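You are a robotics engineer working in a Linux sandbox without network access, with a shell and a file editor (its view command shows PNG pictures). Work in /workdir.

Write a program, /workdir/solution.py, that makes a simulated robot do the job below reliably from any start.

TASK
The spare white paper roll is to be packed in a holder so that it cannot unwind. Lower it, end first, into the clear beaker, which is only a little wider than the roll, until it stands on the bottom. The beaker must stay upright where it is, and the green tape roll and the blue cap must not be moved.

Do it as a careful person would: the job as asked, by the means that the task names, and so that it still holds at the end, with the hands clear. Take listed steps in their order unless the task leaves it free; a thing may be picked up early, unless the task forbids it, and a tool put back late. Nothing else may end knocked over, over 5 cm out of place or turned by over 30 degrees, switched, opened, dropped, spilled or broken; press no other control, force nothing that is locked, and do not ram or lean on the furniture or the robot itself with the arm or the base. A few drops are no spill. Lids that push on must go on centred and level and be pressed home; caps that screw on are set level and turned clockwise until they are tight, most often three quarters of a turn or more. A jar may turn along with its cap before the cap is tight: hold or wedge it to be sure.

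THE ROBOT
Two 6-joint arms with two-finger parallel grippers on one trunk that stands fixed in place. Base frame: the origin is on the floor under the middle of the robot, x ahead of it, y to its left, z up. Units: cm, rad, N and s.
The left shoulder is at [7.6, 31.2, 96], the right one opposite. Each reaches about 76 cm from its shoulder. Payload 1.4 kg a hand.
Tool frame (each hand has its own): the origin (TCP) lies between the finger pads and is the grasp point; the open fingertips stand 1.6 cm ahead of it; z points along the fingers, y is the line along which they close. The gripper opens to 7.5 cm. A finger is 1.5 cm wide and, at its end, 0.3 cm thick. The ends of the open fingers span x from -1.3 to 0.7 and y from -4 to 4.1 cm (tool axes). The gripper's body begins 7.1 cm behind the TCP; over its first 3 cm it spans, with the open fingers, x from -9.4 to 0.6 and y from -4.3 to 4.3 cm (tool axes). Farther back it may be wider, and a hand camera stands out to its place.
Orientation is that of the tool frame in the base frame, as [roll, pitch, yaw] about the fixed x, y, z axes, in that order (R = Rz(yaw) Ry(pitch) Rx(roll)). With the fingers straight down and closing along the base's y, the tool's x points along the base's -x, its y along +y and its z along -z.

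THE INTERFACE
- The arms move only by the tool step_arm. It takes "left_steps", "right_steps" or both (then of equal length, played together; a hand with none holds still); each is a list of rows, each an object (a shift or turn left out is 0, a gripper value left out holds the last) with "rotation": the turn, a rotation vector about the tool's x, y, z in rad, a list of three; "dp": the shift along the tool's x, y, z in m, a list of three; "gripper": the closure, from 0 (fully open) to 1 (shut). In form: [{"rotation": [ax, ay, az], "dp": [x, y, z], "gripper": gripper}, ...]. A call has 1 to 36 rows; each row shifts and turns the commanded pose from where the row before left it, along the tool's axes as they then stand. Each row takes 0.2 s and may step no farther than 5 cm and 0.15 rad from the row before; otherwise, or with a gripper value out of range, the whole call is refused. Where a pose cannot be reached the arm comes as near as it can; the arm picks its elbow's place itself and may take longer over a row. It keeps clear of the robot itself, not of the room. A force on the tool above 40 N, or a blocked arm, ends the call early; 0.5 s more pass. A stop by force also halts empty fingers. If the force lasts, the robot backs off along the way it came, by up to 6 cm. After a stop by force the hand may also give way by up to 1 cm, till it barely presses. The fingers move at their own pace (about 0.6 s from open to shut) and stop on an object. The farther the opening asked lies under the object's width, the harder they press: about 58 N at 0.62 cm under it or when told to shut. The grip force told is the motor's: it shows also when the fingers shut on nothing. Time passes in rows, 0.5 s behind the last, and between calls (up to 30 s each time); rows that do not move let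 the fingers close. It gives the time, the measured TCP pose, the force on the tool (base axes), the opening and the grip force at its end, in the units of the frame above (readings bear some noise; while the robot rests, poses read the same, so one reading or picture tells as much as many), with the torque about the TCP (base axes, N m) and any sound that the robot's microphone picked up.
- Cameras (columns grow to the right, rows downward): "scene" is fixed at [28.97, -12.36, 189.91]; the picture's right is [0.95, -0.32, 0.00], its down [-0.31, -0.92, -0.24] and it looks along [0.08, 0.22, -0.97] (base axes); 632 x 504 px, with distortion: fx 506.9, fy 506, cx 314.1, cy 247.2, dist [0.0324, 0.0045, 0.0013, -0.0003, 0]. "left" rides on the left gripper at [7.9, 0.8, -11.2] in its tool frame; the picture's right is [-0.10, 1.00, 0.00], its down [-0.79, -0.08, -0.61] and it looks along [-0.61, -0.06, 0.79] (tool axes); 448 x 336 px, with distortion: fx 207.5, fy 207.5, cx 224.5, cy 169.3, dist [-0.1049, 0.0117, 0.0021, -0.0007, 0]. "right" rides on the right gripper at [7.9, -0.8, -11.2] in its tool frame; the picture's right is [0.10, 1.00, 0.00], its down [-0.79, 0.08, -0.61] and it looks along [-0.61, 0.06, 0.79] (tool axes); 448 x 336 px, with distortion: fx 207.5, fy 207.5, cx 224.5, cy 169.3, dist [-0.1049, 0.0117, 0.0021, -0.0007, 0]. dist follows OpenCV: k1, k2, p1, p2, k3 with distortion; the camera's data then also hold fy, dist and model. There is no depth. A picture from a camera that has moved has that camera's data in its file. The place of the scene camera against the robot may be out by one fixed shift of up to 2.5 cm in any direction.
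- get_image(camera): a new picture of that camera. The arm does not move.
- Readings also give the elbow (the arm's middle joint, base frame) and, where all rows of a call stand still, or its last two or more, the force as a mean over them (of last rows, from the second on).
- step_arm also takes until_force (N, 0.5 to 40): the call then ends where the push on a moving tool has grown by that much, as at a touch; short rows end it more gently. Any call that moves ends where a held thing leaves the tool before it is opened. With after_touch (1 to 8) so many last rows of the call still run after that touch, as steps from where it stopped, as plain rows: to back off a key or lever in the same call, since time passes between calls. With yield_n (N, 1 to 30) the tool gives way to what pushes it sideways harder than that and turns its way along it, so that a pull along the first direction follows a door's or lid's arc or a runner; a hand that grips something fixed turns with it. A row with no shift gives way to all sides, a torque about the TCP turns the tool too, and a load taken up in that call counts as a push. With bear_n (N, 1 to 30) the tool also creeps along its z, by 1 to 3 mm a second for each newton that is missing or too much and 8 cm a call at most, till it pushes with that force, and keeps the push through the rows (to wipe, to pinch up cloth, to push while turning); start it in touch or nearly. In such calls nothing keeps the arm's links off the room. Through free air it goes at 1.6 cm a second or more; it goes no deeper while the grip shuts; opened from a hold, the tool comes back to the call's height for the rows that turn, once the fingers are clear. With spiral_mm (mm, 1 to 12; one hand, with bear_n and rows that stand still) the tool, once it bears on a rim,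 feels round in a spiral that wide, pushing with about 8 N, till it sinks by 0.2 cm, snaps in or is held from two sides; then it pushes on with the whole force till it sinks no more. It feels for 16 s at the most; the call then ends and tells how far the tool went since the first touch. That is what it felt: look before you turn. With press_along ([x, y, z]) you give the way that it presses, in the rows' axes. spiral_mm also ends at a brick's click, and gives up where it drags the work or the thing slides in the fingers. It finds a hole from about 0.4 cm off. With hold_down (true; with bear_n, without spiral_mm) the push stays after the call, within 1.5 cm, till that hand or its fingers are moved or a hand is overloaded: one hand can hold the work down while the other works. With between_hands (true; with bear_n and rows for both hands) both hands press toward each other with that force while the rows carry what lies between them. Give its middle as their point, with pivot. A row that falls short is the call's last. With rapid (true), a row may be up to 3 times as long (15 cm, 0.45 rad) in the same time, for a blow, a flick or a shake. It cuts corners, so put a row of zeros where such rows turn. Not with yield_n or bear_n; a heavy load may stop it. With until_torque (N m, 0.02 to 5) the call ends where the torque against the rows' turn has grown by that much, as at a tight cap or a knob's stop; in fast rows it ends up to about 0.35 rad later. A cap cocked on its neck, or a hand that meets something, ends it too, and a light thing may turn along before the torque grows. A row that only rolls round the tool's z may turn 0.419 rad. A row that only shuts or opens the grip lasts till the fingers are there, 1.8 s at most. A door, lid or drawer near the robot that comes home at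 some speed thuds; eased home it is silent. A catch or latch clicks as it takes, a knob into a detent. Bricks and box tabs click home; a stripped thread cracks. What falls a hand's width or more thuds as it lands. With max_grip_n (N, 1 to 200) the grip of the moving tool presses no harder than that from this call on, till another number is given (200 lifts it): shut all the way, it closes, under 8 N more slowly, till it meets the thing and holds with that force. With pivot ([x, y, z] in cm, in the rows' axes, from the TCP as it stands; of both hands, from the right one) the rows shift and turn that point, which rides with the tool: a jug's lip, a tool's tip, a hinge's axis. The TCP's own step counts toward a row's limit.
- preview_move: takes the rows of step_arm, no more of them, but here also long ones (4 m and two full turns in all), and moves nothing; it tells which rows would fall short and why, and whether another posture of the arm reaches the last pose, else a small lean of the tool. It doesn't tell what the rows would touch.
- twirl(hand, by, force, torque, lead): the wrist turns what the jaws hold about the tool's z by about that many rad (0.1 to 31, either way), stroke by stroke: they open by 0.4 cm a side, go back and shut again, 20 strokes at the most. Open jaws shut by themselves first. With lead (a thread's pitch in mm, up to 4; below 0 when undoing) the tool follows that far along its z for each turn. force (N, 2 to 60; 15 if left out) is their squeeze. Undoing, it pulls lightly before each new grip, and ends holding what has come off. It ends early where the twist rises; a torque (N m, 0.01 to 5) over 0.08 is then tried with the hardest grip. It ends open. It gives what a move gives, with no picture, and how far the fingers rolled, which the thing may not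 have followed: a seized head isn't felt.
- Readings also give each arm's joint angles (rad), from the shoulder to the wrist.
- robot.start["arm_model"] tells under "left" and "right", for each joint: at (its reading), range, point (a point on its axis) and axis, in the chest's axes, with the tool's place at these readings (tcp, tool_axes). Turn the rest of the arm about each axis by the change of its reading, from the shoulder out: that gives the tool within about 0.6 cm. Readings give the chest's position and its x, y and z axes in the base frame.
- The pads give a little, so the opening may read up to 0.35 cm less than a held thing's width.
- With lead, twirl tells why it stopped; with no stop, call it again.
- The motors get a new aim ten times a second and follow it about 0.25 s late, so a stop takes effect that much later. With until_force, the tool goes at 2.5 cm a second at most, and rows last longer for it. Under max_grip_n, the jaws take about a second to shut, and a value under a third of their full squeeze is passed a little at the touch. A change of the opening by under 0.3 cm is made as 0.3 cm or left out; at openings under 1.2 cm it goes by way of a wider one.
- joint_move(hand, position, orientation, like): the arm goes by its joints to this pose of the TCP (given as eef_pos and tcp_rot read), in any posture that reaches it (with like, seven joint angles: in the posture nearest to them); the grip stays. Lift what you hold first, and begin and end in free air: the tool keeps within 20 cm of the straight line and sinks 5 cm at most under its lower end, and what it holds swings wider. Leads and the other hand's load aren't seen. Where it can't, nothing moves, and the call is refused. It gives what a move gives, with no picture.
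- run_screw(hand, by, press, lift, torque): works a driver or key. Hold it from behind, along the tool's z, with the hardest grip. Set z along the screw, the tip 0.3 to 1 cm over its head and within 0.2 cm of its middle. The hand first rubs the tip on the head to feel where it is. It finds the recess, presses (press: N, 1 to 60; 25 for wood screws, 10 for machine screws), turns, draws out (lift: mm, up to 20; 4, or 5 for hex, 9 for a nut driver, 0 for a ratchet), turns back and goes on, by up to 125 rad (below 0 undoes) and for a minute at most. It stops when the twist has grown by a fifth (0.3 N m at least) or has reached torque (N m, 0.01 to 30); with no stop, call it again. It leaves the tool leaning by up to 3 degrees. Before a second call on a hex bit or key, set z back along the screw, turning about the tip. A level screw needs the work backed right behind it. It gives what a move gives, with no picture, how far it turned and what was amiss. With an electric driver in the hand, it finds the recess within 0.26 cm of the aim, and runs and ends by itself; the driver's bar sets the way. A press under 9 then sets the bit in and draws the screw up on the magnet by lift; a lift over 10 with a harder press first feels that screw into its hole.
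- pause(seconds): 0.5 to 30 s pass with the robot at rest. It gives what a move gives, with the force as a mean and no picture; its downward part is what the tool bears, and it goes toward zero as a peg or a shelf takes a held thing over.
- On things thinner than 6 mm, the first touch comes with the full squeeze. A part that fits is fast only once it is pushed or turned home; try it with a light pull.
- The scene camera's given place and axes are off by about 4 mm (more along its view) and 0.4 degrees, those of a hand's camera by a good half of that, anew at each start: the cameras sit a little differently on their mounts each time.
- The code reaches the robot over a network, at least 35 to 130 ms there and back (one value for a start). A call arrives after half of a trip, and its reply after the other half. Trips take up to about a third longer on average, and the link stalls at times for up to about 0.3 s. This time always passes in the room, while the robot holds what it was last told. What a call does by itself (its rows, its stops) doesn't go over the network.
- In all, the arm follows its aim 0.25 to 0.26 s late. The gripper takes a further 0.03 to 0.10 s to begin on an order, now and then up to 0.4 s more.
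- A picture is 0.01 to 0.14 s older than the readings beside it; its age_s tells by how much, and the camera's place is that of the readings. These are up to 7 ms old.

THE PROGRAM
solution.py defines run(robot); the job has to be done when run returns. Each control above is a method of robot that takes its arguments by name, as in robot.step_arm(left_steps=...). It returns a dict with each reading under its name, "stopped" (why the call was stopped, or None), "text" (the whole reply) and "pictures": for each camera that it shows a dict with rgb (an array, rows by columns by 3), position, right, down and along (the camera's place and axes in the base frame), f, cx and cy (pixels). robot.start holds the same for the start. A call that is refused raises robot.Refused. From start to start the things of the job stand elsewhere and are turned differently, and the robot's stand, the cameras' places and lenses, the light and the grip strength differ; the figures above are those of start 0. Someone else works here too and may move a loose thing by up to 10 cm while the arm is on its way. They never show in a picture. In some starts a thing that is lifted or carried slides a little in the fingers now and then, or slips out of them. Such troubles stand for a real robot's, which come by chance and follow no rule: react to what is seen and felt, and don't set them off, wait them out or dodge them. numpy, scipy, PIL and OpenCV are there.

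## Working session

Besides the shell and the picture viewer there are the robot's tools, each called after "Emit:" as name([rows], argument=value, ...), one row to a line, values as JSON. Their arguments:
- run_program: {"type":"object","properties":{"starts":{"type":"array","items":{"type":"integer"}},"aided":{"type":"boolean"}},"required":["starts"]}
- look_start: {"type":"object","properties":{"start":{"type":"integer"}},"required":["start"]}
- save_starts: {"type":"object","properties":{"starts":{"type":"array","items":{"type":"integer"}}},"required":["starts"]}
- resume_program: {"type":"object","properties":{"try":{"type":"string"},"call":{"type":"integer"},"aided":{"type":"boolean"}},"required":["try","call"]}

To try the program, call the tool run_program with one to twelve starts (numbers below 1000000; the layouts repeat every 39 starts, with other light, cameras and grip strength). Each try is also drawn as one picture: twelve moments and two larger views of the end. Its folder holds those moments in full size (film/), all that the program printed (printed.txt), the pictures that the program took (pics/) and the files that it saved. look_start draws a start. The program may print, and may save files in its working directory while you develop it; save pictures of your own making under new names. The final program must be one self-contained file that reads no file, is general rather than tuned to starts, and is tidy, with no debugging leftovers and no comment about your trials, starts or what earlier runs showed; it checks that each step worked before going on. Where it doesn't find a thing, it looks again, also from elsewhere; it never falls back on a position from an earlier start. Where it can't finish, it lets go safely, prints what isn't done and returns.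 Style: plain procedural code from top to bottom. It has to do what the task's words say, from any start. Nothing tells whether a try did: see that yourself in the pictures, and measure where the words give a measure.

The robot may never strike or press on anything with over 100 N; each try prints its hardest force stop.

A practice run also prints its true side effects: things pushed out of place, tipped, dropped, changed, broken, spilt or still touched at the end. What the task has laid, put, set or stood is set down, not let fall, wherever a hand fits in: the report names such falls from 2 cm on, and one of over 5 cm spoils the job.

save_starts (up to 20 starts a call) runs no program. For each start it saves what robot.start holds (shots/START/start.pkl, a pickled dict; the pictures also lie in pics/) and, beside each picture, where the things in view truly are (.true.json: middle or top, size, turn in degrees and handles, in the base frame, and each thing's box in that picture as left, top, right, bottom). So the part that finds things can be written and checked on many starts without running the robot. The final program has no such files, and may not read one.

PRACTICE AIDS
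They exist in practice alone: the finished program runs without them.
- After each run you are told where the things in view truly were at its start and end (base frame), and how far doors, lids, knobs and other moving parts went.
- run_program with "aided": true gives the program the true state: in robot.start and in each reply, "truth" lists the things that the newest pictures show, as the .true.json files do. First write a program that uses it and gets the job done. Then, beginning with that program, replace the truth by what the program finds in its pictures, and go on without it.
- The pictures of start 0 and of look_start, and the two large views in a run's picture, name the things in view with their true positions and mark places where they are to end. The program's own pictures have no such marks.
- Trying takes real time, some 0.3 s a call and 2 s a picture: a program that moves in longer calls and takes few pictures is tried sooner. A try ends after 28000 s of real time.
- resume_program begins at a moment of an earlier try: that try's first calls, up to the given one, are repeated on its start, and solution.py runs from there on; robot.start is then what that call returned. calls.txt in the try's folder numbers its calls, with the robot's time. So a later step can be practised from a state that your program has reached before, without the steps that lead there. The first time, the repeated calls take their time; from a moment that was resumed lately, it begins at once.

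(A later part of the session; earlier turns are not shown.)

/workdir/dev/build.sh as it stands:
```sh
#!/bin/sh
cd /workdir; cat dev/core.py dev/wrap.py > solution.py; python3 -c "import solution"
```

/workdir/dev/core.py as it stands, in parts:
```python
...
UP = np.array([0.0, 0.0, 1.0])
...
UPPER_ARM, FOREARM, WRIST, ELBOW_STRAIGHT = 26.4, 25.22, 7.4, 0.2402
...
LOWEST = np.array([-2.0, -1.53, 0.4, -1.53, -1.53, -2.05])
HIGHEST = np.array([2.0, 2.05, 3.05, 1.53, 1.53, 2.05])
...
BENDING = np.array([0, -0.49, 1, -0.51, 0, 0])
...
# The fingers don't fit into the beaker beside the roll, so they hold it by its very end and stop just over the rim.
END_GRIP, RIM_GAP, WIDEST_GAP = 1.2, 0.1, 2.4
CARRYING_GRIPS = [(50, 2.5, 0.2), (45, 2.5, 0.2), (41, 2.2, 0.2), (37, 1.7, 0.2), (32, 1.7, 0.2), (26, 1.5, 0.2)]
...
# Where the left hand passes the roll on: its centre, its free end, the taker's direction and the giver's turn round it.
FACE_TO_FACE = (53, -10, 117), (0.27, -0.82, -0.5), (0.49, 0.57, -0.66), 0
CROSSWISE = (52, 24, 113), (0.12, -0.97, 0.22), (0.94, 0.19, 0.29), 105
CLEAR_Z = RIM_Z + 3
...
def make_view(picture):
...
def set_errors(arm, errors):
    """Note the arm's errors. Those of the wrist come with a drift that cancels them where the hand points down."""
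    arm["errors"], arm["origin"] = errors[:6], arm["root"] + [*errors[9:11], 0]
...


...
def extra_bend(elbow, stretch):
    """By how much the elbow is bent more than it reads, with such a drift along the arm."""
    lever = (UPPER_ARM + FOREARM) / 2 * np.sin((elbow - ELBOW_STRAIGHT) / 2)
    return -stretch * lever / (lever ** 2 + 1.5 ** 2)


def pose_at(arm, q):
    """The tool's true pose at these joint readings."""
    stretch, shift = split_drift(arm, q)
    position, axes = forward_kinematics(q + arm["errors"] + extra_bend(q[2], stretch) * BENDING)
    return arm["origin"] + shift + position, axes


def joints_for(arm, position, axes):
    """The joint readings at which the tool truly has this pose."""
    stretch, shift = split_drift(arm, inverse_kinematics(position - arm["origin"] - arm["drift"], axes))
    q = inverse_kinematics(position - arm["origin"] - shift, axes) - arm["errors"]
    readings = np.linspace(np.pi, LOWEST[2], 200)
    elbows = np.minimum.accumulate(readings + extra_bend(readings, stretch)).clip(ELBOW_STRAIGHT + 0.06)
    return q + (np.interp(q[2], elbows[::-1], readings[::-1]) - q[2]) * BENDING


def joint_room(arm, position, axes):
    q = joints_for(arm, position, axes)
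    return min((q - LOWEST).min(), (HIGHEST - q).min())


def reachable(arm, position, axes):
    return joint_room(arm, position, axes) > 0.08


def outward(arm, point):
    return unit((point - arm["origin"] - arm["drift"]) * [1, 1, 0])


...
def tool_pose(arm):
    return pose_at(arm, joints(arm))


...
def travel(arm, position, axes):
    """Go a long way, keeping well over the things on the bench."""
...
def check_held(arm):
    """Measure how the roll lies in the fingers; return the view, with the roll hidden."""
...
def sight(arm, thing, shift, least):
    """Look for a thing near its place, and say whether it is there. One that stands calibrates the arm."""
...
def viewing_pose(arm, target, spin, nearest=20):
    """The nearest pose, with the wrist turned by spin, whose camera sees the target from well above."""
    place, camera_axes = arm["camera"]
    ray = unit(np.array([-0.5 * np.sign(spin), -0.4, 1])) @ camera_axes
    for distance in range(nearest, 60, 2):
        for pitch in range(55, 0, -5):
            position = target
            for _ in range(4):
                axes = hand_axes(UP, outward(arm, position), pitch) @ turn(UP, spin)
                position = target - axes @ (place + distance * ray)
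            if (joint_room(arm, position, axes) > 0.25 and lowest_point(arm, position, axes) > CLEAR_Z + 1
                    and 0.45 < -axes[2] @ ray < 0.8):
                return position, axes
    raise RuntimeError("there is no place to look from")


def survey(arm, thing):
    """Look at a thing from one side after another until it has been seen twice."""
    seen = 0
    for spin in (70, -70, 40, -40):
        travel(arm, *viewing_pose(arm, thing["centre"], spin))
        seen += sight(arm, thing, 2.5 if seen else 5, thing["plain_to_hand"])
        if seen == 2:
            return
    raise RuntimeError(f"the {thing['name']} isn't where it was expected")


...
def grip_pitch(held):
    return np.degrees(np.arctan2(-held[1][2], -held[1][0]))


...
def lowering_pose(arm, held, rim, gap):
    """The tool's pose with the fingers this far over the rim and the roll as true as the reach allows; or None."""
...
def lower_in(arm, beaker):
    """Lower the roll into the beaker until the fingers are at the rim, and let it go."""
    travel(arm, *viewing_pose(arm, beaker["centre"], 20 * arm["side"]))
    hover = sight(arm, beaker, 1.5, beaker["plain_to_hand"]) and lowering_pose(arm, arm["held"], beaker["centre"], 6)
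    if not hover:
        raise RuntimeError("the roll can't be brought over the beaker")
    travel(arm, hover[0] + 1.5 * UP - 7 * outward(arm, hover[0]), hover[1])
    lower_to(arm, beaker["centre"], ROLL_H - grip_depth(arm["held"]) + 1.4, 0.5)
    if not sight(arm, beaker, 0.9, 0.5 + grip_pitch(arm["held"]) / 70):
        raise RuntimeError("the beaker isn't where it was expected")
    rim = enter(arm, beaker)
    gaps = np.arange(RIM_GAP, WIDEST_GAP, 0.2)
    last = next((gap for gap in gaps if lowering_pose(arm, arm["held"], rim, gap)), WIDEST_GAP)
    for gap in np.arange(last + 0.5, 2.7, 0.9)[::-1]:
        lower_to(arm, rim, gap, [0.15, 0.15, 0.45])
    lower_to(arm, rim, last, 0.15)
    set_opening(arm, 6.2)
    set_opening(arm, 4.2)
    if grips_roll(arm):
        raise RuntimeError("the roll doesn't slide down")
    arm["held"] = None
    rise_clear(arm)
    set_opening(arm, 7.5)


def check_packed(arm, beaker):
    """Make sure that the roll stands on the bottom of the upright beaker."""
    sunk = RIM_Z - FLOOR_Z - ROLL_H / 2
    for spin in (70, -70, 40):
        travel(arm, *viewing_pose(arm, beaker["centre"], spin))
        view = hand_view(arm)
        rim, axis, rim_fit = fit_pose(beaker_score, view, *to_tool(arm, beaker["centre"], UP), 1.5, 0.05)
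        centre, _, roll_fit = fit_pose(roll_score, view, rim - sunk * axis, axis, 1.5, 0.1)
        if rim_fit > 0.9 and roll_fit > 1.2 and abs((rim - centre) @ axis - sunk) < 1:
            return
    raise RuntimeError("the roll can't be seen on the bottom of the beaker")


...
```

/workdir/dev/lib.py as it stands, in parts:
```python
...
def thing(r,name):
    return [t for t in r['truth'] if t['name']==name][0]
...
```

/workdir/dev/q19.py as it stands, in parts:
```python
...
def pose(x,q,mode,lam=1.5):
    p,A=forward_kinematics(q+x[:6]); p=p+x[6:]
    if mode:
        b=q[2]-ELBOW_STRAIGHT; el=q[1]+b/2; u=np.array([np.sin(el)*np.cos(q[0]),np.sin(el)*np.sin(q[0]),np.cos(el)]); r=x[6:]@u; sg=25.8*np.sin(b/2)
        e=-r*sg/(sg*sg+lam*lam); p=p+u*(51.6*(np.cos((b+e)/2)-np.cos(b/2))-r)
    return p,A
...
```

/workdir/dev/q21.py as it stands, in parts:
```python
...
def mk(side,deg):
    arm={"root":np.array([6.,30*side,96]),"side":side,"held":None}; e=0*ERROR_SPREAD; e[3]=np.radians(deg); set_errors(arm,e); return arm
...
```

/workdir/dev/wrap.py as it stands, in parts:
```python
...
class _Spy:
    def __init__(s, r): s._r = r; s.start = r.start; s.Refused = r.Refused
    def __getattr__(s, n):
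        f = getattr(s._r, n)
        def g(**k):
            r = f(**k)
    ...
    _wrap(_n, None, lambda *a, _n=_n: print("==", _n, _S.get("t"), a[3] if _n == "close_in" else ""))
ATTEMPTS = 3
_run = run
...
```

```bash
cd /workdir/dev; python3 - <<'EOF'
s=open('core.py').read()
def rep(a,b,n=1):
    global s
    assert s.count(a)==n,(a,s.count(a)); s=s.replace(a,b)
rep('1.2, 0.1, 2.4','1.2, 0.25, 2.4')
rep('''FACE_TO_FACE = (53, -10, 117), (0.27, -0.82, -0.5), (0.49, 0.57, -0.66), 0
CROSSWISE = (52, 24, 113), (0.12, -0.97, 0.22), (0.94, 0.19, 0.29), 105''','''FACE_TO_FACE = (50, -1, 112.5), (0.7, -0.66, -0.28), (0.6, 0.75, -0.28), 0
CROSSWISE = (50, 20, 113), (-0.02, -0.99, 0.11), (0.93, 0.02, 0.37), 110''')
rep('''    """The joint readings at which the tool truly has this pose."""''','''    """The joint readings at which the tool truly has this pose, or comes nearest to it."""''')
rep('''    elbows = np.minimum.accumulate(readings + extra_bend(readings, stretch)).clip(ELBOW_STRAIGHT + 0.06)
    return q + (np.interp(q[2], elbows[::-1], readings[::-1]) - q[2]) * BENDING


def joint_room(arm, position, axes):
    q = joints_for(arm, position, axes)
    return min((q - LOWEST).min(), (HIGHEST - q).min())


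def reachable(arm, position, axes):
    return joint_room(arm, position, axes) > 0.08
''','''    elbows = np.maximum(readings + extra_bend(readings, stretch), ELBOW_STRAIGHT + 0.06)
    straightest = elbows.argmin()
    return q + (np.interp(q[2], elbows[straightest::-1], readings[straightest::-1]) - q[2]) * BENDING


def reachable(arm, position, axes, room=0.08):
    q = joints_for(arm, position, axes)
    return np.minimum(q - LOWEST, HIGHEST - q).min() > room and np.linalg.norm(pose_at(arm, q)[0] - position) < 0.04
''')
rep('''(joint_room(arm, position, axes) > 0.25 and lowest_point''','''(reachable(arm, position, axes, 0.25) and lowest_point''')
rep('''def survey(arm, thing):
    """Look at a thing from one side after another until it has been seen twice."""
    seen = 0
    for spin in (70, -70, 40, -40):
        travel(arm, *viewing_pose(arm, thing["centre"], spin))
        seen += sight(arm, thing, 2.5 if seen else 5, thing["plain_to_hand"])
        if seen == 2:
            return
''','''def survey(arm, thing, shifts=(5, 2.5)):
    """Look at a thing from one side after another until it has been seen within each of these shifts of its place."""
    seen = 0
    for spin in (70, -70, 55, -55):
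        travel(arm, *viewing_pose(arm, thing["centre"], spin))
        seen += sight(arm, thing, shifts[seen], thing["plain_to_hand"])
        if seen == len(shifts):
            return
''')
rep('''    travel(arm, *viewing_pose(arm, beaker["centre"], 20 * arm["side"]))
    hover = sight(arm, beaker, 1.5, beaker["plain_to_hand"]) and lowering_pose(arm, arm["held"], beaker["centre"], 6)
    if not hover:
        raise RuntimeError("the roll can't be brought over the beaker")
    travel(arm, hover[0] + 1.5 * UP - 7 * outward(arm, hover[0]), hover[1])
''','''    # A nearly level hand sees the rim edge on, and only faintly.
    if grip_pitch(arm["held"]) < 20:
        survey(arm, beaker, [1.2])
    hover = lowering_pose(arm, arm["held"], beaker["centre"], 6)
    if hover is None:
        raise RuntimeError("the beaker is out of reach")
    travel(arm, hover[0] + 1.5 * UP - 7 * outward(arm, hover[0]), hover[1])
    check_held(arm)
''')
rep('for spin in (70, -70, 40):','for spin in (70, -70, 55):')
open('core.py','w').write(s)
w=open('wrap.py').read()
w=w.replace('''    def __init__(s, r): s._r = r; s.start = r.start; s.Refused = r.Refused
''','''    def __init__(s, r):
        s._r = r; s.start = dict(r.start); s.Refused = r.Refused
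        if r.start["time"] > 1: s.start["pictures"] = {c: r.get_image(camera=c)["pictures"][c] for c in ("left", "right")}
''').replace("ATTEMPTS = 3","ATTEMPTS = 4")
open('wrap.py','w').write(w)
EOF
python3 q21.py | head -5; cat > q30.py <<'EOF'
from q21 import *
import pickle,time
for deg in (-7,0,5):
  for side in (1,-1):
    arm=mk(side,deg); st=pickle.load(open('../shots/0/start.pkl','rb')); name='left' if side>0 else 'right'
    a2={"reply":st,"name":name,"side":side,"slack":0,"root":arm['root']}; set_errors(a2,0*ERROR_SPREAD); p,A=tool_pose(a2); v=make_view(st['pictures'][name]); arm['camera']=A.T@(v['position']-p),v['axes']@A
    if deg==0: print(arm['camera'][0])
    for t in ([80,-8,99.5],[80,25,92.8],[50,35,92.8],[50,-15,92.8],[45,0,92.8],[88,0,92.8]):
        o=[]
        for spin in (70,-70,55,-55,40):
            try: p,A=viewing_pose(arm,np.array(t),spin); o.append('%.0f'%np.linalg.norm(p+A@arm['camera'][0]-t))
            except RuntimeError: o.append('--')
        print(deg,side,t,*o,end=' | ')
    print()
EOF
python3 q30.py; cd ..; sh dev/build.sh
```

```text
20 77.3 82.9 -1 [79.98 -7.51 99.5 ] 2:2/0.2 0:2/0.2 -1:2/0.0 -2:2/-0.5 -3:2/-0.5p -4:2/-0.5p -5:- -6:-
14 77.2 83.7 -1 [80.22 -8.78 99.5 ] 2:2/0.2 0:2/0.2 -1:2/0.2 -2:2/-0.5 -3:2/-0.5p -4:2/-0.5p -5:- -6:-
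28 77.1 77.4 -1 [77.21 -0.38 99.5 ] 2:2/0.2 0:2/0.2 -1:2/0.2 -2:2/-0.2 -3:2/-0.5p -4:2/-0.5p -5:- -6:-
12 76.7 79.9 -1 [78.18 -4.19 99.5 ] 2:4/0.2 0:2/0.2 -1:2/0.2 -2:2/0.2 -3:2/-0.5 -4:2/-0.5p -5:2/-0.5p -6:-
22 75.3 77.7 -1 [76.31 -3.04 99.5 ] 2:6/0.2 0:6/0.2 -1:4/0.2 -2:2/0.2 -3:2/0.2 -4:2/0.0 -5:2/-0.5 -6:2/-0.5p
-7 1 [80, -8, 99.5] 38 46 46 -- -- | -7 1 [80, 25, 92.8] 30 30 30 34 34 | -7 1 [50, 35, 92.8] 26 26 26 26 26 | -7 1 [50, -15, 92.8] 26 26 26 28 28 | -7 1 [45, 0, 92.8] 26 26 26 26 26 | -7 1 [88, 0, 92.8] 40 46 46 -- -- | 
-7 -1 [80, -8, 99.5] 34 28 -- 34 -- | -7 -1 [80, 25, 92.8] 52 48 -- 54 -- | -7 -1 [50, 35, 92.8] 32 30 38 32 42 | -7 -1 [50, -15, 92.8] 26 26 26 26 26 | -7 -1 [45, 0, 92.8] 26 26 26 26 26 | -7 -1 [88, 0, 92.8] 44 40 -- 46 -- | 
[  7.57   0.7  -11.03]
0 1 [80, -8, 99.5] 32 38 38 -- -- | 0 1 [80, 25, 92.8] 28 28 28 30 30 | 0 1 [50, 35, 92.8] 26 26 26 26 26 | 0 1 [50, -15, 92.8] 26 26 26 28 26 | 0 1 [45, 0, 92.8] 26 26 26 26 26 | 0 1 [88, 0, 92.8] 34 38 38 58 54 | 
[  7.69  -0.75 -10.94]
0 -1 [80, -8, 99.5] 26 22 48 28 52 | 0 -1 [80, 25, 92.8] 48 42 -- 48 -- | 0 -1 [50, 35, 92.8] 30 30 34 30 38 | 0 -1 [50, -15, 92.8] 26 26 26 26 26 | 0 -1 [45, 0, 92.8] 26 26 26 26 26 | 0 -1 [88, 0, 92.8] 38 34 58 40 58 | 
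5 1 [80, -8, 99.5] 30 36 36 -- -- | 5 1 [80, 25, 92.8] 28 28 28 30 30 | 5 1 [50, 35, 92.8] 26 26 26 26 26 | 5 1 [50, -15, 92.8] 26 26 26 28 26 | 5 1 [45, 0, 92.8] 26 26 26 26 26 | 5 1 [88, 0, 92.8] 34 36 36 54 52 | 
5 -1 [80, -8, 99.5] 24 20 42 26 48 | 5 -1 [80, 25, 92.8] 46 40 -- 46 -- | 5 -1 [50, 35, 92.8] 30 28 32 30 36 | 5 -1 [50, -15, 92.8] 26 26 26 26 26 | 5 -1 [45, 0, 92.8] 26 26 26 26 26 | 5 -1 [88, 0, 92.8] 36 32 54 38 56 | 
```

```bash
cd /workdir; wc -l dev/core.py; cat dev/core.py | sed -n 1,420p
```

```text
895 dev/core.py
"""Lower the paper roll, end first, into the beaker.

Lengths are in cm, the hand's pitch (below level) in degrees, joint angles in rad.
"""
import cv2
import numpy as np
from scipy.optimize import least_squares
from scipy.spatial.transform import Rotation

UP = np.array([0.0, 0.0, 1.0])

# The things of the job.
BENCH_Z = 90.0
ROLL_R, ROLL_H = 2.75, 5.7
BEAKER_R, RIM_Z, FLOOR_Z = 3.45, BENCH_Z + 9.5, BENCH_Z + 0.4

# The arm: link lengths, joint limits and the angle by which friction holds each joint back.
UPPER_ARM, FOREARM, WRIST, ELBOW_STRAIGHT = 26.4, 25.22, 7.4, 0.2402
WRIST_TO_TCP = np.array([4.4, 0.0, 16.63])
LOWEST = np.array([-2.0, -1.53, 0.4, -1.53, -1.53, -2.05])
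HIGHEST = np.array([2.0, 2.05, 3.05, 1.53, 1.53, 2.05])
FRICTION = np.array([5, 11, 5.5, 5, 4, 5]) / 1000
CLOSE_ENOUGH = np.array([1.5, 1.2, 2, 3, 5, 8]) / 1000
SWING_PLAY = 0.0027
# The turns of the joints that bend the elbow and keep the hand on its line.
BENDING = np.array([0, -0.49, 1, -0.51, 0, 0])
# How far the true arm may lie from its readings: in each joint, at the tool with the hand pointing down,
# and as a whole against the scene camera.
ERROR_SPREAD = np.array([0.006, 0.008, 0.006, 0.05, 0.04, 0.05, 0.2, 0.25, 0.2, 1.3, 1.3])
HAND_DOWN, HAND_DOWN_TCP = np.array([0, 0.14, 2.06, 0.94, 0, 0]), np.array([24.4, 0.0, -7.35])

# The hand, in the tool frame: the fingertips' corner, an open finger's outline, and balls round its parts.
TIP = np.array([0.55, 0.0, 1.6])
FINGER_EDGES = [[(0.55, 4.13, 1.4), (0.83, 4.34, -1.2), (1.02, 4.85, -3.0), (1.18, 5.33, -4.6)],
                [(-0.94, 3.75, 1.2), (-3.2, 3.75, -2.0)]]
FINGER_UNDERSIDE = np.array([TIP, (0.8, 0.0, -0.8)])
HAND_BALLS = np.array([(0, y * s, z, r) for s in (-1, 1) for y, z, r in
                       ((3.9, 1, 0.8), (4.2, -2, 1.3), (4.8, -5.5, 1.6), (2, -8, 1.5))]
                      + [(5, 0, -14, 2), (-4.4, 0, -19, 4), (8.3, 0, -12, 2.2)])

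# The fingers don't fit into the beaker beside the roll, so they hold it by its very end and stop just over the rim.
END_GRIP, RIM_GAP, WIDEST_GAP = 1.2, 0.25, 2.4
CARRYING_GRIPS = [(50, 2.5, 0.2), (45, 2.5, 0.2), (41, 2.2, 0.2), (37, 1.7, 0.2), (32, 1.7, 0.2), (26, 1.5, 0.2)]
PASSING_GRIP = (42, 2.2, 0.2)
# Where the left hand passes the roll on: its centre, its free end, the taker's direction and the giver's turn round it.
FACE_TO_FACE = (50, -1, 112.5), (0.7, -0.66, -0.28), (0.6, 0.75, -0.28), 0
CROSSWISE = (50, 20, 113), (-0.02, -0.99, 0.11), (0.93, 0.02, 0.37), 110
CLEAR_Z = RIM_Z + 3
BLURS = (2.2, 1.2, 0.6)
ATTEMPTS = 8


def unit(v):
    return v / np.linalg.norm(v, axis=-1, keepdims=True)


def turn(axis, degrees):
    return Rotation.from_rotvec(axis * np.radians(degrees)).as_matrix()


def basis(axis, forward):
    """Columns: forward (made square to the axis), left and the axis."""
    left = unit(np.cross(axis, forward))
    return np.column_stack([np.cross(left, axis), left, axis])


# ---------------------------------------------------------------- pictures

def make_view(picture):
    rgb = picture["rgb"].astype(np.float32)
    return {"images": {blur: cv2.GaussianBlur(rgb, (0, 0), blur) for blur in BLURS},
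            "clear": np.ones(rgb.shape[:2], np.float32),
            "position": np.array(picture["position"], float),
            "axes": np.array([picture["right"], picture["down"], picture["along"]], float),
            "focal": np.array([picture["f"], picture.get("fy", picture["f"])]),
            "centre": np.array([picture["cx"], picture["cy"]]),
            "dist": [float(k) for k in picture.get("dist", np.zeros(5))]}


def project(view, points):
    p = ((points - view["position"]) @ view["axes"].T).astype(np.float32)
    depth = np.maximum(p[..., 2], 0.1)
    x, y = np.clip(p[..., 0] / depth, -3, 3), np.clip(p[..., 1] / depth, -3, 3)
    k1, k2, p1, p2, k3 = view["dist"]
    r2 = x * x + y * y
    k = 1 + r2 * (k1 + r2 * (k2 + r2 * k3))
    u = x * k + 2 * p1 * x * y + p2 * (r2 + 2 * x * x)
    v = y * k + p1 * (r2 + 2 * y * y) + 2 * p2 * x * y
    return (np.stack([u, v], -1) * view["focal"] + view["centre"]).astype(np.float32)


def colours(view, blur, pixels):
    return cv2.remap(view["images"][blur], pixels, None, cv2.INTER_LINEAR, borderMode=cv2.BORDER_REPLICATE)


def across(view, blur, lines, reach):
    """The colours on and to either side of each piece of the lines, and whether that piece is in sight."""
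    pixels = project(view, lines)
    middle, along = (pixels[:, 1:] + pixels[:, :-1]) / 2, pixels[:, 1:] - pixels[:, :-1]
    normal = along[..., ::-1] * np.float32([reach, -reach]) / (np.linalg.norm(along, axis=-1, keepdims=True) + 1e-6)
    seen = cv2.remap(view["clear"], middle, None, cv2.INTER_LINEAR)
    return [colours(view, blur, spot) for spot in (middle - normal, middle, middle + normal)], seen


def strength(contrast):
    return np.log1p(np.maximum(contrast, 0) / 8)


def difference(a, b):
    return np.sqrt(((a - b) ** 2).mean(-1))


def edge(view, blur, lines):
    """How well each line runs along an edge of the picture."""
    (a, _, b), seen = across(view, blur, lines, blur + 0.3)
    return (strength(difference(a, b)) * seen).mean(1)


def facing_camera(view, centres, axes):
    """Directions toward and across the line of sight, square to each axis, and the camera's rise and distance."""
    to_camera = view["position"] - centres
    rise = (to_camera * axes).sum(-1, keepdims=True)
    flat = to_camera - rise * axes + 1e-6
    return unit(flat), np.cross(axes, unit(flat)), rise, np.linalg.norm(flat, axis=-1, keepdims=True)


def ring(centres, near, side, radius, angles):
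    angles = angles[..., None]
    return centres[:, None] + radius * (np.cos(angles) * near[:, None] + np.sin(angles) * side[:, None])


def roll_score(view, blur, centres, axes):
    """How much the picture looks like the roll at each of these poses."""
    near, side, rise, away = facing_camera(view, centres, axes)
    axes = np.where(rise < 0, -axes, axes)
    top, foot = centres + axes * ROLL_H / 2, centres - axes * ROLL_H / 2
    half, t = np.arccos(np.minimum(ROLL_R / away, 0.999)), np.linspace(-1, 1, 17)
    top_near, foot_near = (ring(end, near, side, ROLL_R, half * t) for end in (top, foot))
    top_far = ring(top, near, side, ROLL_R, np.pi + (np.pi - half) * t)
    s = np.linspace(0, 1, 17)[:, None]
    sides = [top_near[:, k, None] * s + foot_near[:, k, None] * (1 - s) for k in (0, -1)]
    facing = np.sin(np.arctan2(np.abs(rise) - ROLL_H / 2, away))[:, 0]
    face, wall = np.clip(facing / 0.1, 0, 1), np.clip((1 - facing ** 2) / 0.3, 0.1, 1)
    outline = (edge(view, blur, top_near) + face * edge(view, blur, top_far) + edge(view, blur, foot_near)
               + wall * sum(edge(view, blur, line) for line in sides)) / (2 + face + 2 * wall)

    # Its wall is plain and pale.
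    s = np.linspace(0.15, 0.85, 7)[:, None, None]
    grid = top_near[:, None, 3:-3:2] * s + foot_near[:, None, 3:-3:2] * (1 - s)
    c = colours(view, blur, project(view, grid.reshape(len(centres), -1, 3))).reshape(grid.shape)
    rough = strength(difference(2 * c[:, 1:-1], c[:, 2:] + c[:, :-2]) - 6).mean((1, 2))
    tint = (1 - c.min(-1) / (c.max(-1) + 10)).mean((1, 2))

    # Its end is white round a dark core.
    angles = np.linspace(0, 2 * np.pi, 10, endpoint=False)[None]
    paper = colours(view, blur, project(view, ring(top, near, side, 1.8, angles))).min((1, 2))
    core = colours(view, blur, project(view, top[:, None])).mean((1, 2))
    hole = np.clip(1 - core / (paper + 10), 0, 0.6) * np.clip(facing / 0.4, 0, 1)
    return outline + 1.5 * hole - wall * (0.6 * rough + 2 * np.maximum(tint - 0.35, 0))


def beaker_score(view, blur, centres, axes):
    """How much the picture looks like the beaker with its rim, a dark line, at each of these poses."""
    near, side, rise, away = facing_camera(view, centres, axes)
    rim = ring(centres, near, side, BEAKER_R, np.linspace(-np.pi, np.pi, 49)[None])
    (a, on, b), seen = across(view, blur, rim, 1.2 + 1.3 * blur)
    dark = np.minimum(a.mean(-1), b.mean(-1)) - on.mean(-1)
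    line = strength(dark) + 0.5 * strength(np.minimum(difference(a, on), difference(b, on)))
    ends = ring(centres, near, side, BEAKER_R, np.arccos(np.minimum(BEAKER_R / away, 0.999)) * [-1, 1])
    down = np.linspace(0.8, 8.5, 17)[:, None] * axes[:, None]
    wall = np.clip((0.7 - np.sin(np.arctan2(rise, away))[:, 0] ** 2) / 0.4, 0, 1)
    return ((line * seen + 0.5 * (1 - seen)).mean(1)
            + 0.25 * wall * sum(edge(view, blur, ends[:, k, None] - down) for k in (0, 1)))


def best_fit(score, spread, tries):
    """The numbers within about +-spread that score best, found on ever sharper pictures, and their score."""
    rng = np.random.default_rng(0)
    spread = np.array(spread, float)

    def rated(blur, x):
        return score(blur, x) - 0.05 * ((x / spread) ** 2).sum(1) - (np.abs(x) > 1.3 * spread).any(1)

    x = np.zeros((1, len(spread)))
    for blur, width, size, rounds in zip(BLURS, (np.inf, 0.7, 0.25), (200, 100, 60), (10, 20, 35)):
        scatter = rng.triangular(-1.3, 0, 1.3, (tries, len(spread))) * np.minimum(spread, width)
        x = np.vstack([x, x[rng.integers(len(x), size=tries)] + scatter])
        s = np.concatenate([rated(blur, part) for part in np.array_split(x, len(x) // 2000 + 1)])
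        keep = np.argsort(-s)[:size]
        x, s = x[keep], s[keep]
        for _ in range(rounds):
            lead = np.argsort(-s)[rng.integers(size // 3, size=size)]
            a, b = rng.integers(size, size=(2, size))
            pull, stride = rng.uniform(0, 0.8, (size, 1)), rng.uniform(0.1, 0.7, (size, 1))
            trial = x + pull * (x[lead] - x) + stride * (x[a] - x[b])
            t = rated(blur, trial)
            x[t > s], s[t > s] = trial[t > s], t[t > s]
    return x[s.argmax()], s.max()


def fit_pose(score, view, centre, axis, shift, lean, tries=3000):
    """The centre, axis and score of the best fit near the given pose."""
    leans = basis(axis, UP + [0.01, 0.0, 0.0]).T[:2]

    def poses(x):
        return centre + x[:, :3], unit(axis + x[:, 3:] @ leans)

    spread = [*np.broadcast_to(shift, 3), *np.broadcast_to(lean, 2)]
    x, best = best_fit(lambda blur, x: score(view, blur, *poses(x)), spread, tries)
    centres, axes = poses(x[None])
    return centres[0], axes[0], best


def scan_bench(kind, view, doubt):
    """The centre, axis and score of the best fit anywhere on the bench, for a camera placed with this much doubt."""
    x, y = np.meshgrid(np.arange(35, 95, kind["step"]), np.arange(-40, 56, kind["step"]))
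    spots = np.column_stack([x.ravel(), y.ravel(), np.full(x.size, kind["z"])])
    parts = np.array_split(spots, len(spots) // 2000 + 1)
    s = np.array([np.concatenate([kind["score"](view, BLURS[1], part, np.tile(axis, (len(part), 1))) for part in parts])
                  for axis in kind["axes"]])
    fits = []
    for _ in range(4):
        k, i = np.unravel_index(s.argmax(), s.shape)
        s[:, np.linalg.norm(spots - spots[i], axis=1) < 4] = -np.inf
        lean = [0.05 * doubt, 0.05 * doubt + 0.3 * (len(kind["axes"]) > 1)]
        fits.append(fit_pose(kind["score"], view, spots[i], kind["axes"][k], np.add([0.8, 0.8, 0], doubt), lean, 1000))
    return max(fits, key=lambda fit: fit[2])


def clutter(view, spots):
    """How far from plain the bench looks within 4 cm of these spots."""
    disc = [(x, y, 0) for x in np.linspace(-4, 4, 15) for y in np.linspace(-4, 4, 15) if np.hypot(x, y) <= 4]
    c = colours(view, BLURS[1], project(view, np.array(spots)[:, None] * [1, 1, 0] + (BENCH_Z + 1) * UP + disc))
    return difference(c, np.median(c, axis=1, keepdims=True)).max() / (np.median(c) + 20)


def hide_roll(view, centre, axis):
    """Take what the roll covers out of sight."""
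    forward, left, _ = basis(axis, view["axes"][0]).T
    ends = centre + np.outer([-0.5, 0.5], axis * ROLL_H)
    points = ring(ends, forward[None], left[None], ROLL_R, np.linspace(0, 2 * np.pi, 40)[None])
    cv2.fillConvexPoly(view["clear"], cv2.convexHull(project(view, points).reshape(-1, 2).round().astype(np.int32)), 0)
    view["clear"] = cv2.erode(view["clear"], np.ones((5, 5)))


# ---------------------------------------------------------------- the arm

def forward_kinematics(q):
    """The tool's position, from the arm's root, and its axes."""
    fore, hand = q[1] + q[2] - ELBOW_STRAIGHT, q[1] + q[2] + q[3]
    out = 2 + UPPER_ARM * np.sin(q[1]) + FOREARM * np.sin(fore) + WRIST * np.sin(hand)
    up = UPPER_ARM * np.cos(q[1]) + FOREARM * np.cos(fore) + WRIST * np.cos(hand)
    axes = (Rotation.from_euler("ZY", [q[0], hand]) * Rotation.from_euler("XZ", [-q[4], q[5]])).as_matrix()
    return [out * np.cos(q[0]), out * np.sin(q[0]), up] + axes @ WRIST_TO_TCP, axes


def inverse_kinematics(position, axes):
    """The joint angles for such a pose; out of reach, the elbow comes out straight."""
    wrist = position - axes @ WRIST_TO_TCP
    swing = np.arctan2(wrist[1], wrist[0])
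    local = Rotation.from_euler("z", -swing).as_matrix() @ axes
    hand = np.pi / 2 + np.arctan2(-local[2, 2], local[0, 2])
    under = np.array([np.cos(hand), 0, -np.sin(hand)])
    out, up = np.hypot(wrist[0], wrist[1]) - 2 - WRIST * np.sin(hand), wrist[2] - WRIST * np.cos(hand)
    bend = np.arccos(np.clip((out ** 2 + up ** 2 - UPPER_ARM ** 2 - FOREARM ** 2) / (2 * UPPER_ARM * FOREARM), -1, 1))
    shoulder = np.arctan2(out, up) - np.arctan2(FOREARM * np.sin(bend), UPPER_ARM + FOREARM * np.cos(bend))
    elbow = bend + ELBOW_STRAIGHT
    return np.array([swing, shoulder, elbow, hand - shoulder - elbow, np.arcsin(np.clip(local[1, 2], -1, 1)),
                     np.arctan2(-under @ local[:, 1], under @ local[:, 0])])


def set_errors(arm, errors):
    """Note the arm's errors. Those of the wrist come with a drift that cancels them where the hand points down."""
    arm["errors"], arm["origin"] = errors[:6], arm["root"] + [*errors[9:11], 0]
    arm["drift"] = errors[6:9] + HAND_DOWN_TCP - forward_kinematics(HAND_DOWN + errors[:6])[0]


def split_drift(arm, q):
    """The drift along the line from the shoulder to the wrist, and the rest of it."""
    slope = q[1] + (q[2] - ELBOW_STRAIGHT) / 2
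    line = np.array([np.sin(slope) * np.cos(q[0]), np.sin(slope) * np.sin(q[0]), np.cos(slope)])
    return arm["drift"] @ line, arm["drift"] - (arm["drift"] @ line) * line


def extra_bend(elbow, stretch):
    """By how much the elbow is bent more than it reads, with such a drift along the arm."""
    lever = (UPPER_ARM + FOREARM) / 2 * np.sin((elbow - ELBOW_STRAIGHT) / 2)
    return -stretch * lever / (lever ** 2 + 1.5 ** 2)


def pose_at(arm, q):
    """The tool's true pose at these joint readings."""
    stretch, shift = split_drift(arm, q)
    position, axes = forward_kinematics(q + arm["errors"] + extra_bend(q[2], stretch) * BENDING)
    return arm["origin"] + shift + position, axes


def joints_for(arm, position, axes):
    """The joint readings at which the tool truly has this pose, or comes nearest to it."""
    stretch, shift = split_drift(arm, inverse_kinematics(position - arm["origin"] - arm["drift"], axes))
    q = inverse_kinematics(position - arm["origin"] - shift, axes) - arm["errors"]
    readings = np.linspace(np.pi, LOWEST[2], 200)
    elbows = np.maximum(readings + extra_bend(readings, stretch), ELBOW_STRAIGHT + 0.06)
    straightest = elbows.argmin()
    return q + (np.interp(q[2], elbows[straightest::-1], readings[straightest::-1]) - q[2]) * BENDING


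def reachable(arm, position, axes, room=0.08):
    q = joints_for(arm, position, axes)
    return np.minimum(q - LOWEST, HIGHEST - q).min() > room and np.linalg.norm(pose_at(arm, q)[0] - position) < 0.04


def outward(arm, point):
    return unit((point - arm["origin"] - arm["drift"]) * [1, 1, 0])


def reading(arm, name):
    return np.array(arm["reply"][f"{arm['name']}_{name}"], float)


def joints(arm):
    r, side = reading(arm, "joint angles"), arm["side"]
    return np.array([arm["slack"] - side * r[0], r[1], r[3], r[4], side * (r[5] - np.pi / 2), -side * r[6]])


def tool_pose(arm):
    return pose_at(arm, joints(arm))


def to_tool(arm, centre, axis):
    position, axes = tool_pose(arm)
    return axes.T @ (centre - position), axes.T @ axis


def from_tool(arm, centre, axis):
    position, axes = tool_pose(arm)
    return position + axes @ centre, axes @ axis


def lowest_point(arm, position, axes):
    """The height of the lowest part of the hand or of the roll in it."""
    balls = np.vstack([HAND_BALLS, [*arm["held"][0], 3.5]]) if arm["held"] else HAND_BALLS
    return position[2] + (balls[:, :3] @ axes[2] - balls[:, 3]).min()


def play(arm, rows):
    for first in range(0, len(rows), 36):
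        before = joints(arm)[0]
        arm["reply"] = arm["robot"].step_arm(**{arm["name"] + "_steps": rows[first:first + 36]})
        arm["slack"] = np.clip(arm["slack"] + before - joints(arm)[0], -SWING_PLAY, SWING_PLAY)
        if arm["reply"]["stopped"]:
            arm["aim"] = joints(arm)
            raise RuntimeError(f"the {arm['name']} arm was stopped: {arm['reply']['stopped']}")


def move_joints(arm, goal):
    """Go smoothly to these joint angles, aiming past them by the present sag and by each joint's friction."""
    way = np.sign(goal - joints(arm)) * (np.abs(goal - joints(arm)) > CLOSE_ENOUGH)
    aim = np.clip(np.where(way, goal + arm["sag"] + way * FRICTION, arm["aim"]), LOWEST, HIGHEST)
    change = aim - arm["aim"]
    size = np.abs(change) @ [42, 36, 26, 18, 18, 18]
    t = np.linspace(0, 1, 3 + int(max(np.sqrt(size), 0.6 * size)))
    path = [forward_kinematics(arm["aim"] + change * share) for share in t * t * (3 - 2 * t)]
    rows = [{"dp": (a.T @ (q - p) / 100).tolist(), "rotation": Rotation.from_matrix(a.T @ b).as_rotvec().tolist()}
            for (p, a), (q, b) in zip(path, path[1:])]
    arm["aim"] = aim
    play(arm, rows)
    missed = aim - way * FRICTION - arm["sag"] - joints(arm)
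    # A nearly straight elbow hardly moves the tool, so its misses say nothing about the sag.
    missed -= np.clip((0.9 - goal[2]) / 0.3, 0, 1) * missed[2] * BENDING
    arm["sag"] = np.clip(arm["sag"] + 0.6 * np.abs(way) * missed, -0.06, 0.06)


def move(arm, position, axes):
    move_joints(arm, joints_for(arm, position, axes))


def travel(arm, position, axes):
    """Go a long way, keeping well over the things on the bench."""
    middle = (joints(arm) + joints_for(arm, position, axes)) / 2
    while lowest_point(arm, *pose_at(arm, middle)) < CLEAR_Z + 3:
        middle[1] -= 0.02
    move_joints(arm, middle)
    move(arm, position, axes)


def settle(arm, position, axes, within):
    """Move, and correct until the hand is there; give up soon if something holds it off."""
    for allowed in (np.inf, 1.2, 0.8, 0.6, 0.5, 0.35):
        move(arm, position, axes)
        missed = (np.abs(tool_pose(arm)[0] - position) - within).max()
        if missed < 0:
            return
        if missed > allowed:
            raise RuntimeError(f"the {arm['name']} hand doesn't get to its place")


def rise_clear(arm):
    """Raise the arm at its shoulder until the hand and its load are over the things on the bench."""
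    q = joints(arm)
    while lowest_point(arm, *pose_at(arm, q)) < CLEAR_Z:
        q[1] -= 0.01
    move_joints(arm, q)


def set_opening(arm, width):
    play(arm, [{"gripper": float(np.clip(1 - width / 7.5, 0, 1))}, {}])


def hand_axes(axis, forward, pitch):
    """The tool's axes when it points forward, pitched down from the plane square to the axis."""
    return basis(axis, forward) @ turn(np.array([0.0, 1.0, 0.0]), 90 + pitch)


def rest(arm):
    out = np.array([28, 10 * arm["side"], 0])
    travel(arm, arm["root"] + out + 18 * UP, hand_axes(UP, unit(out), 55))


def take_aim(arm):
```

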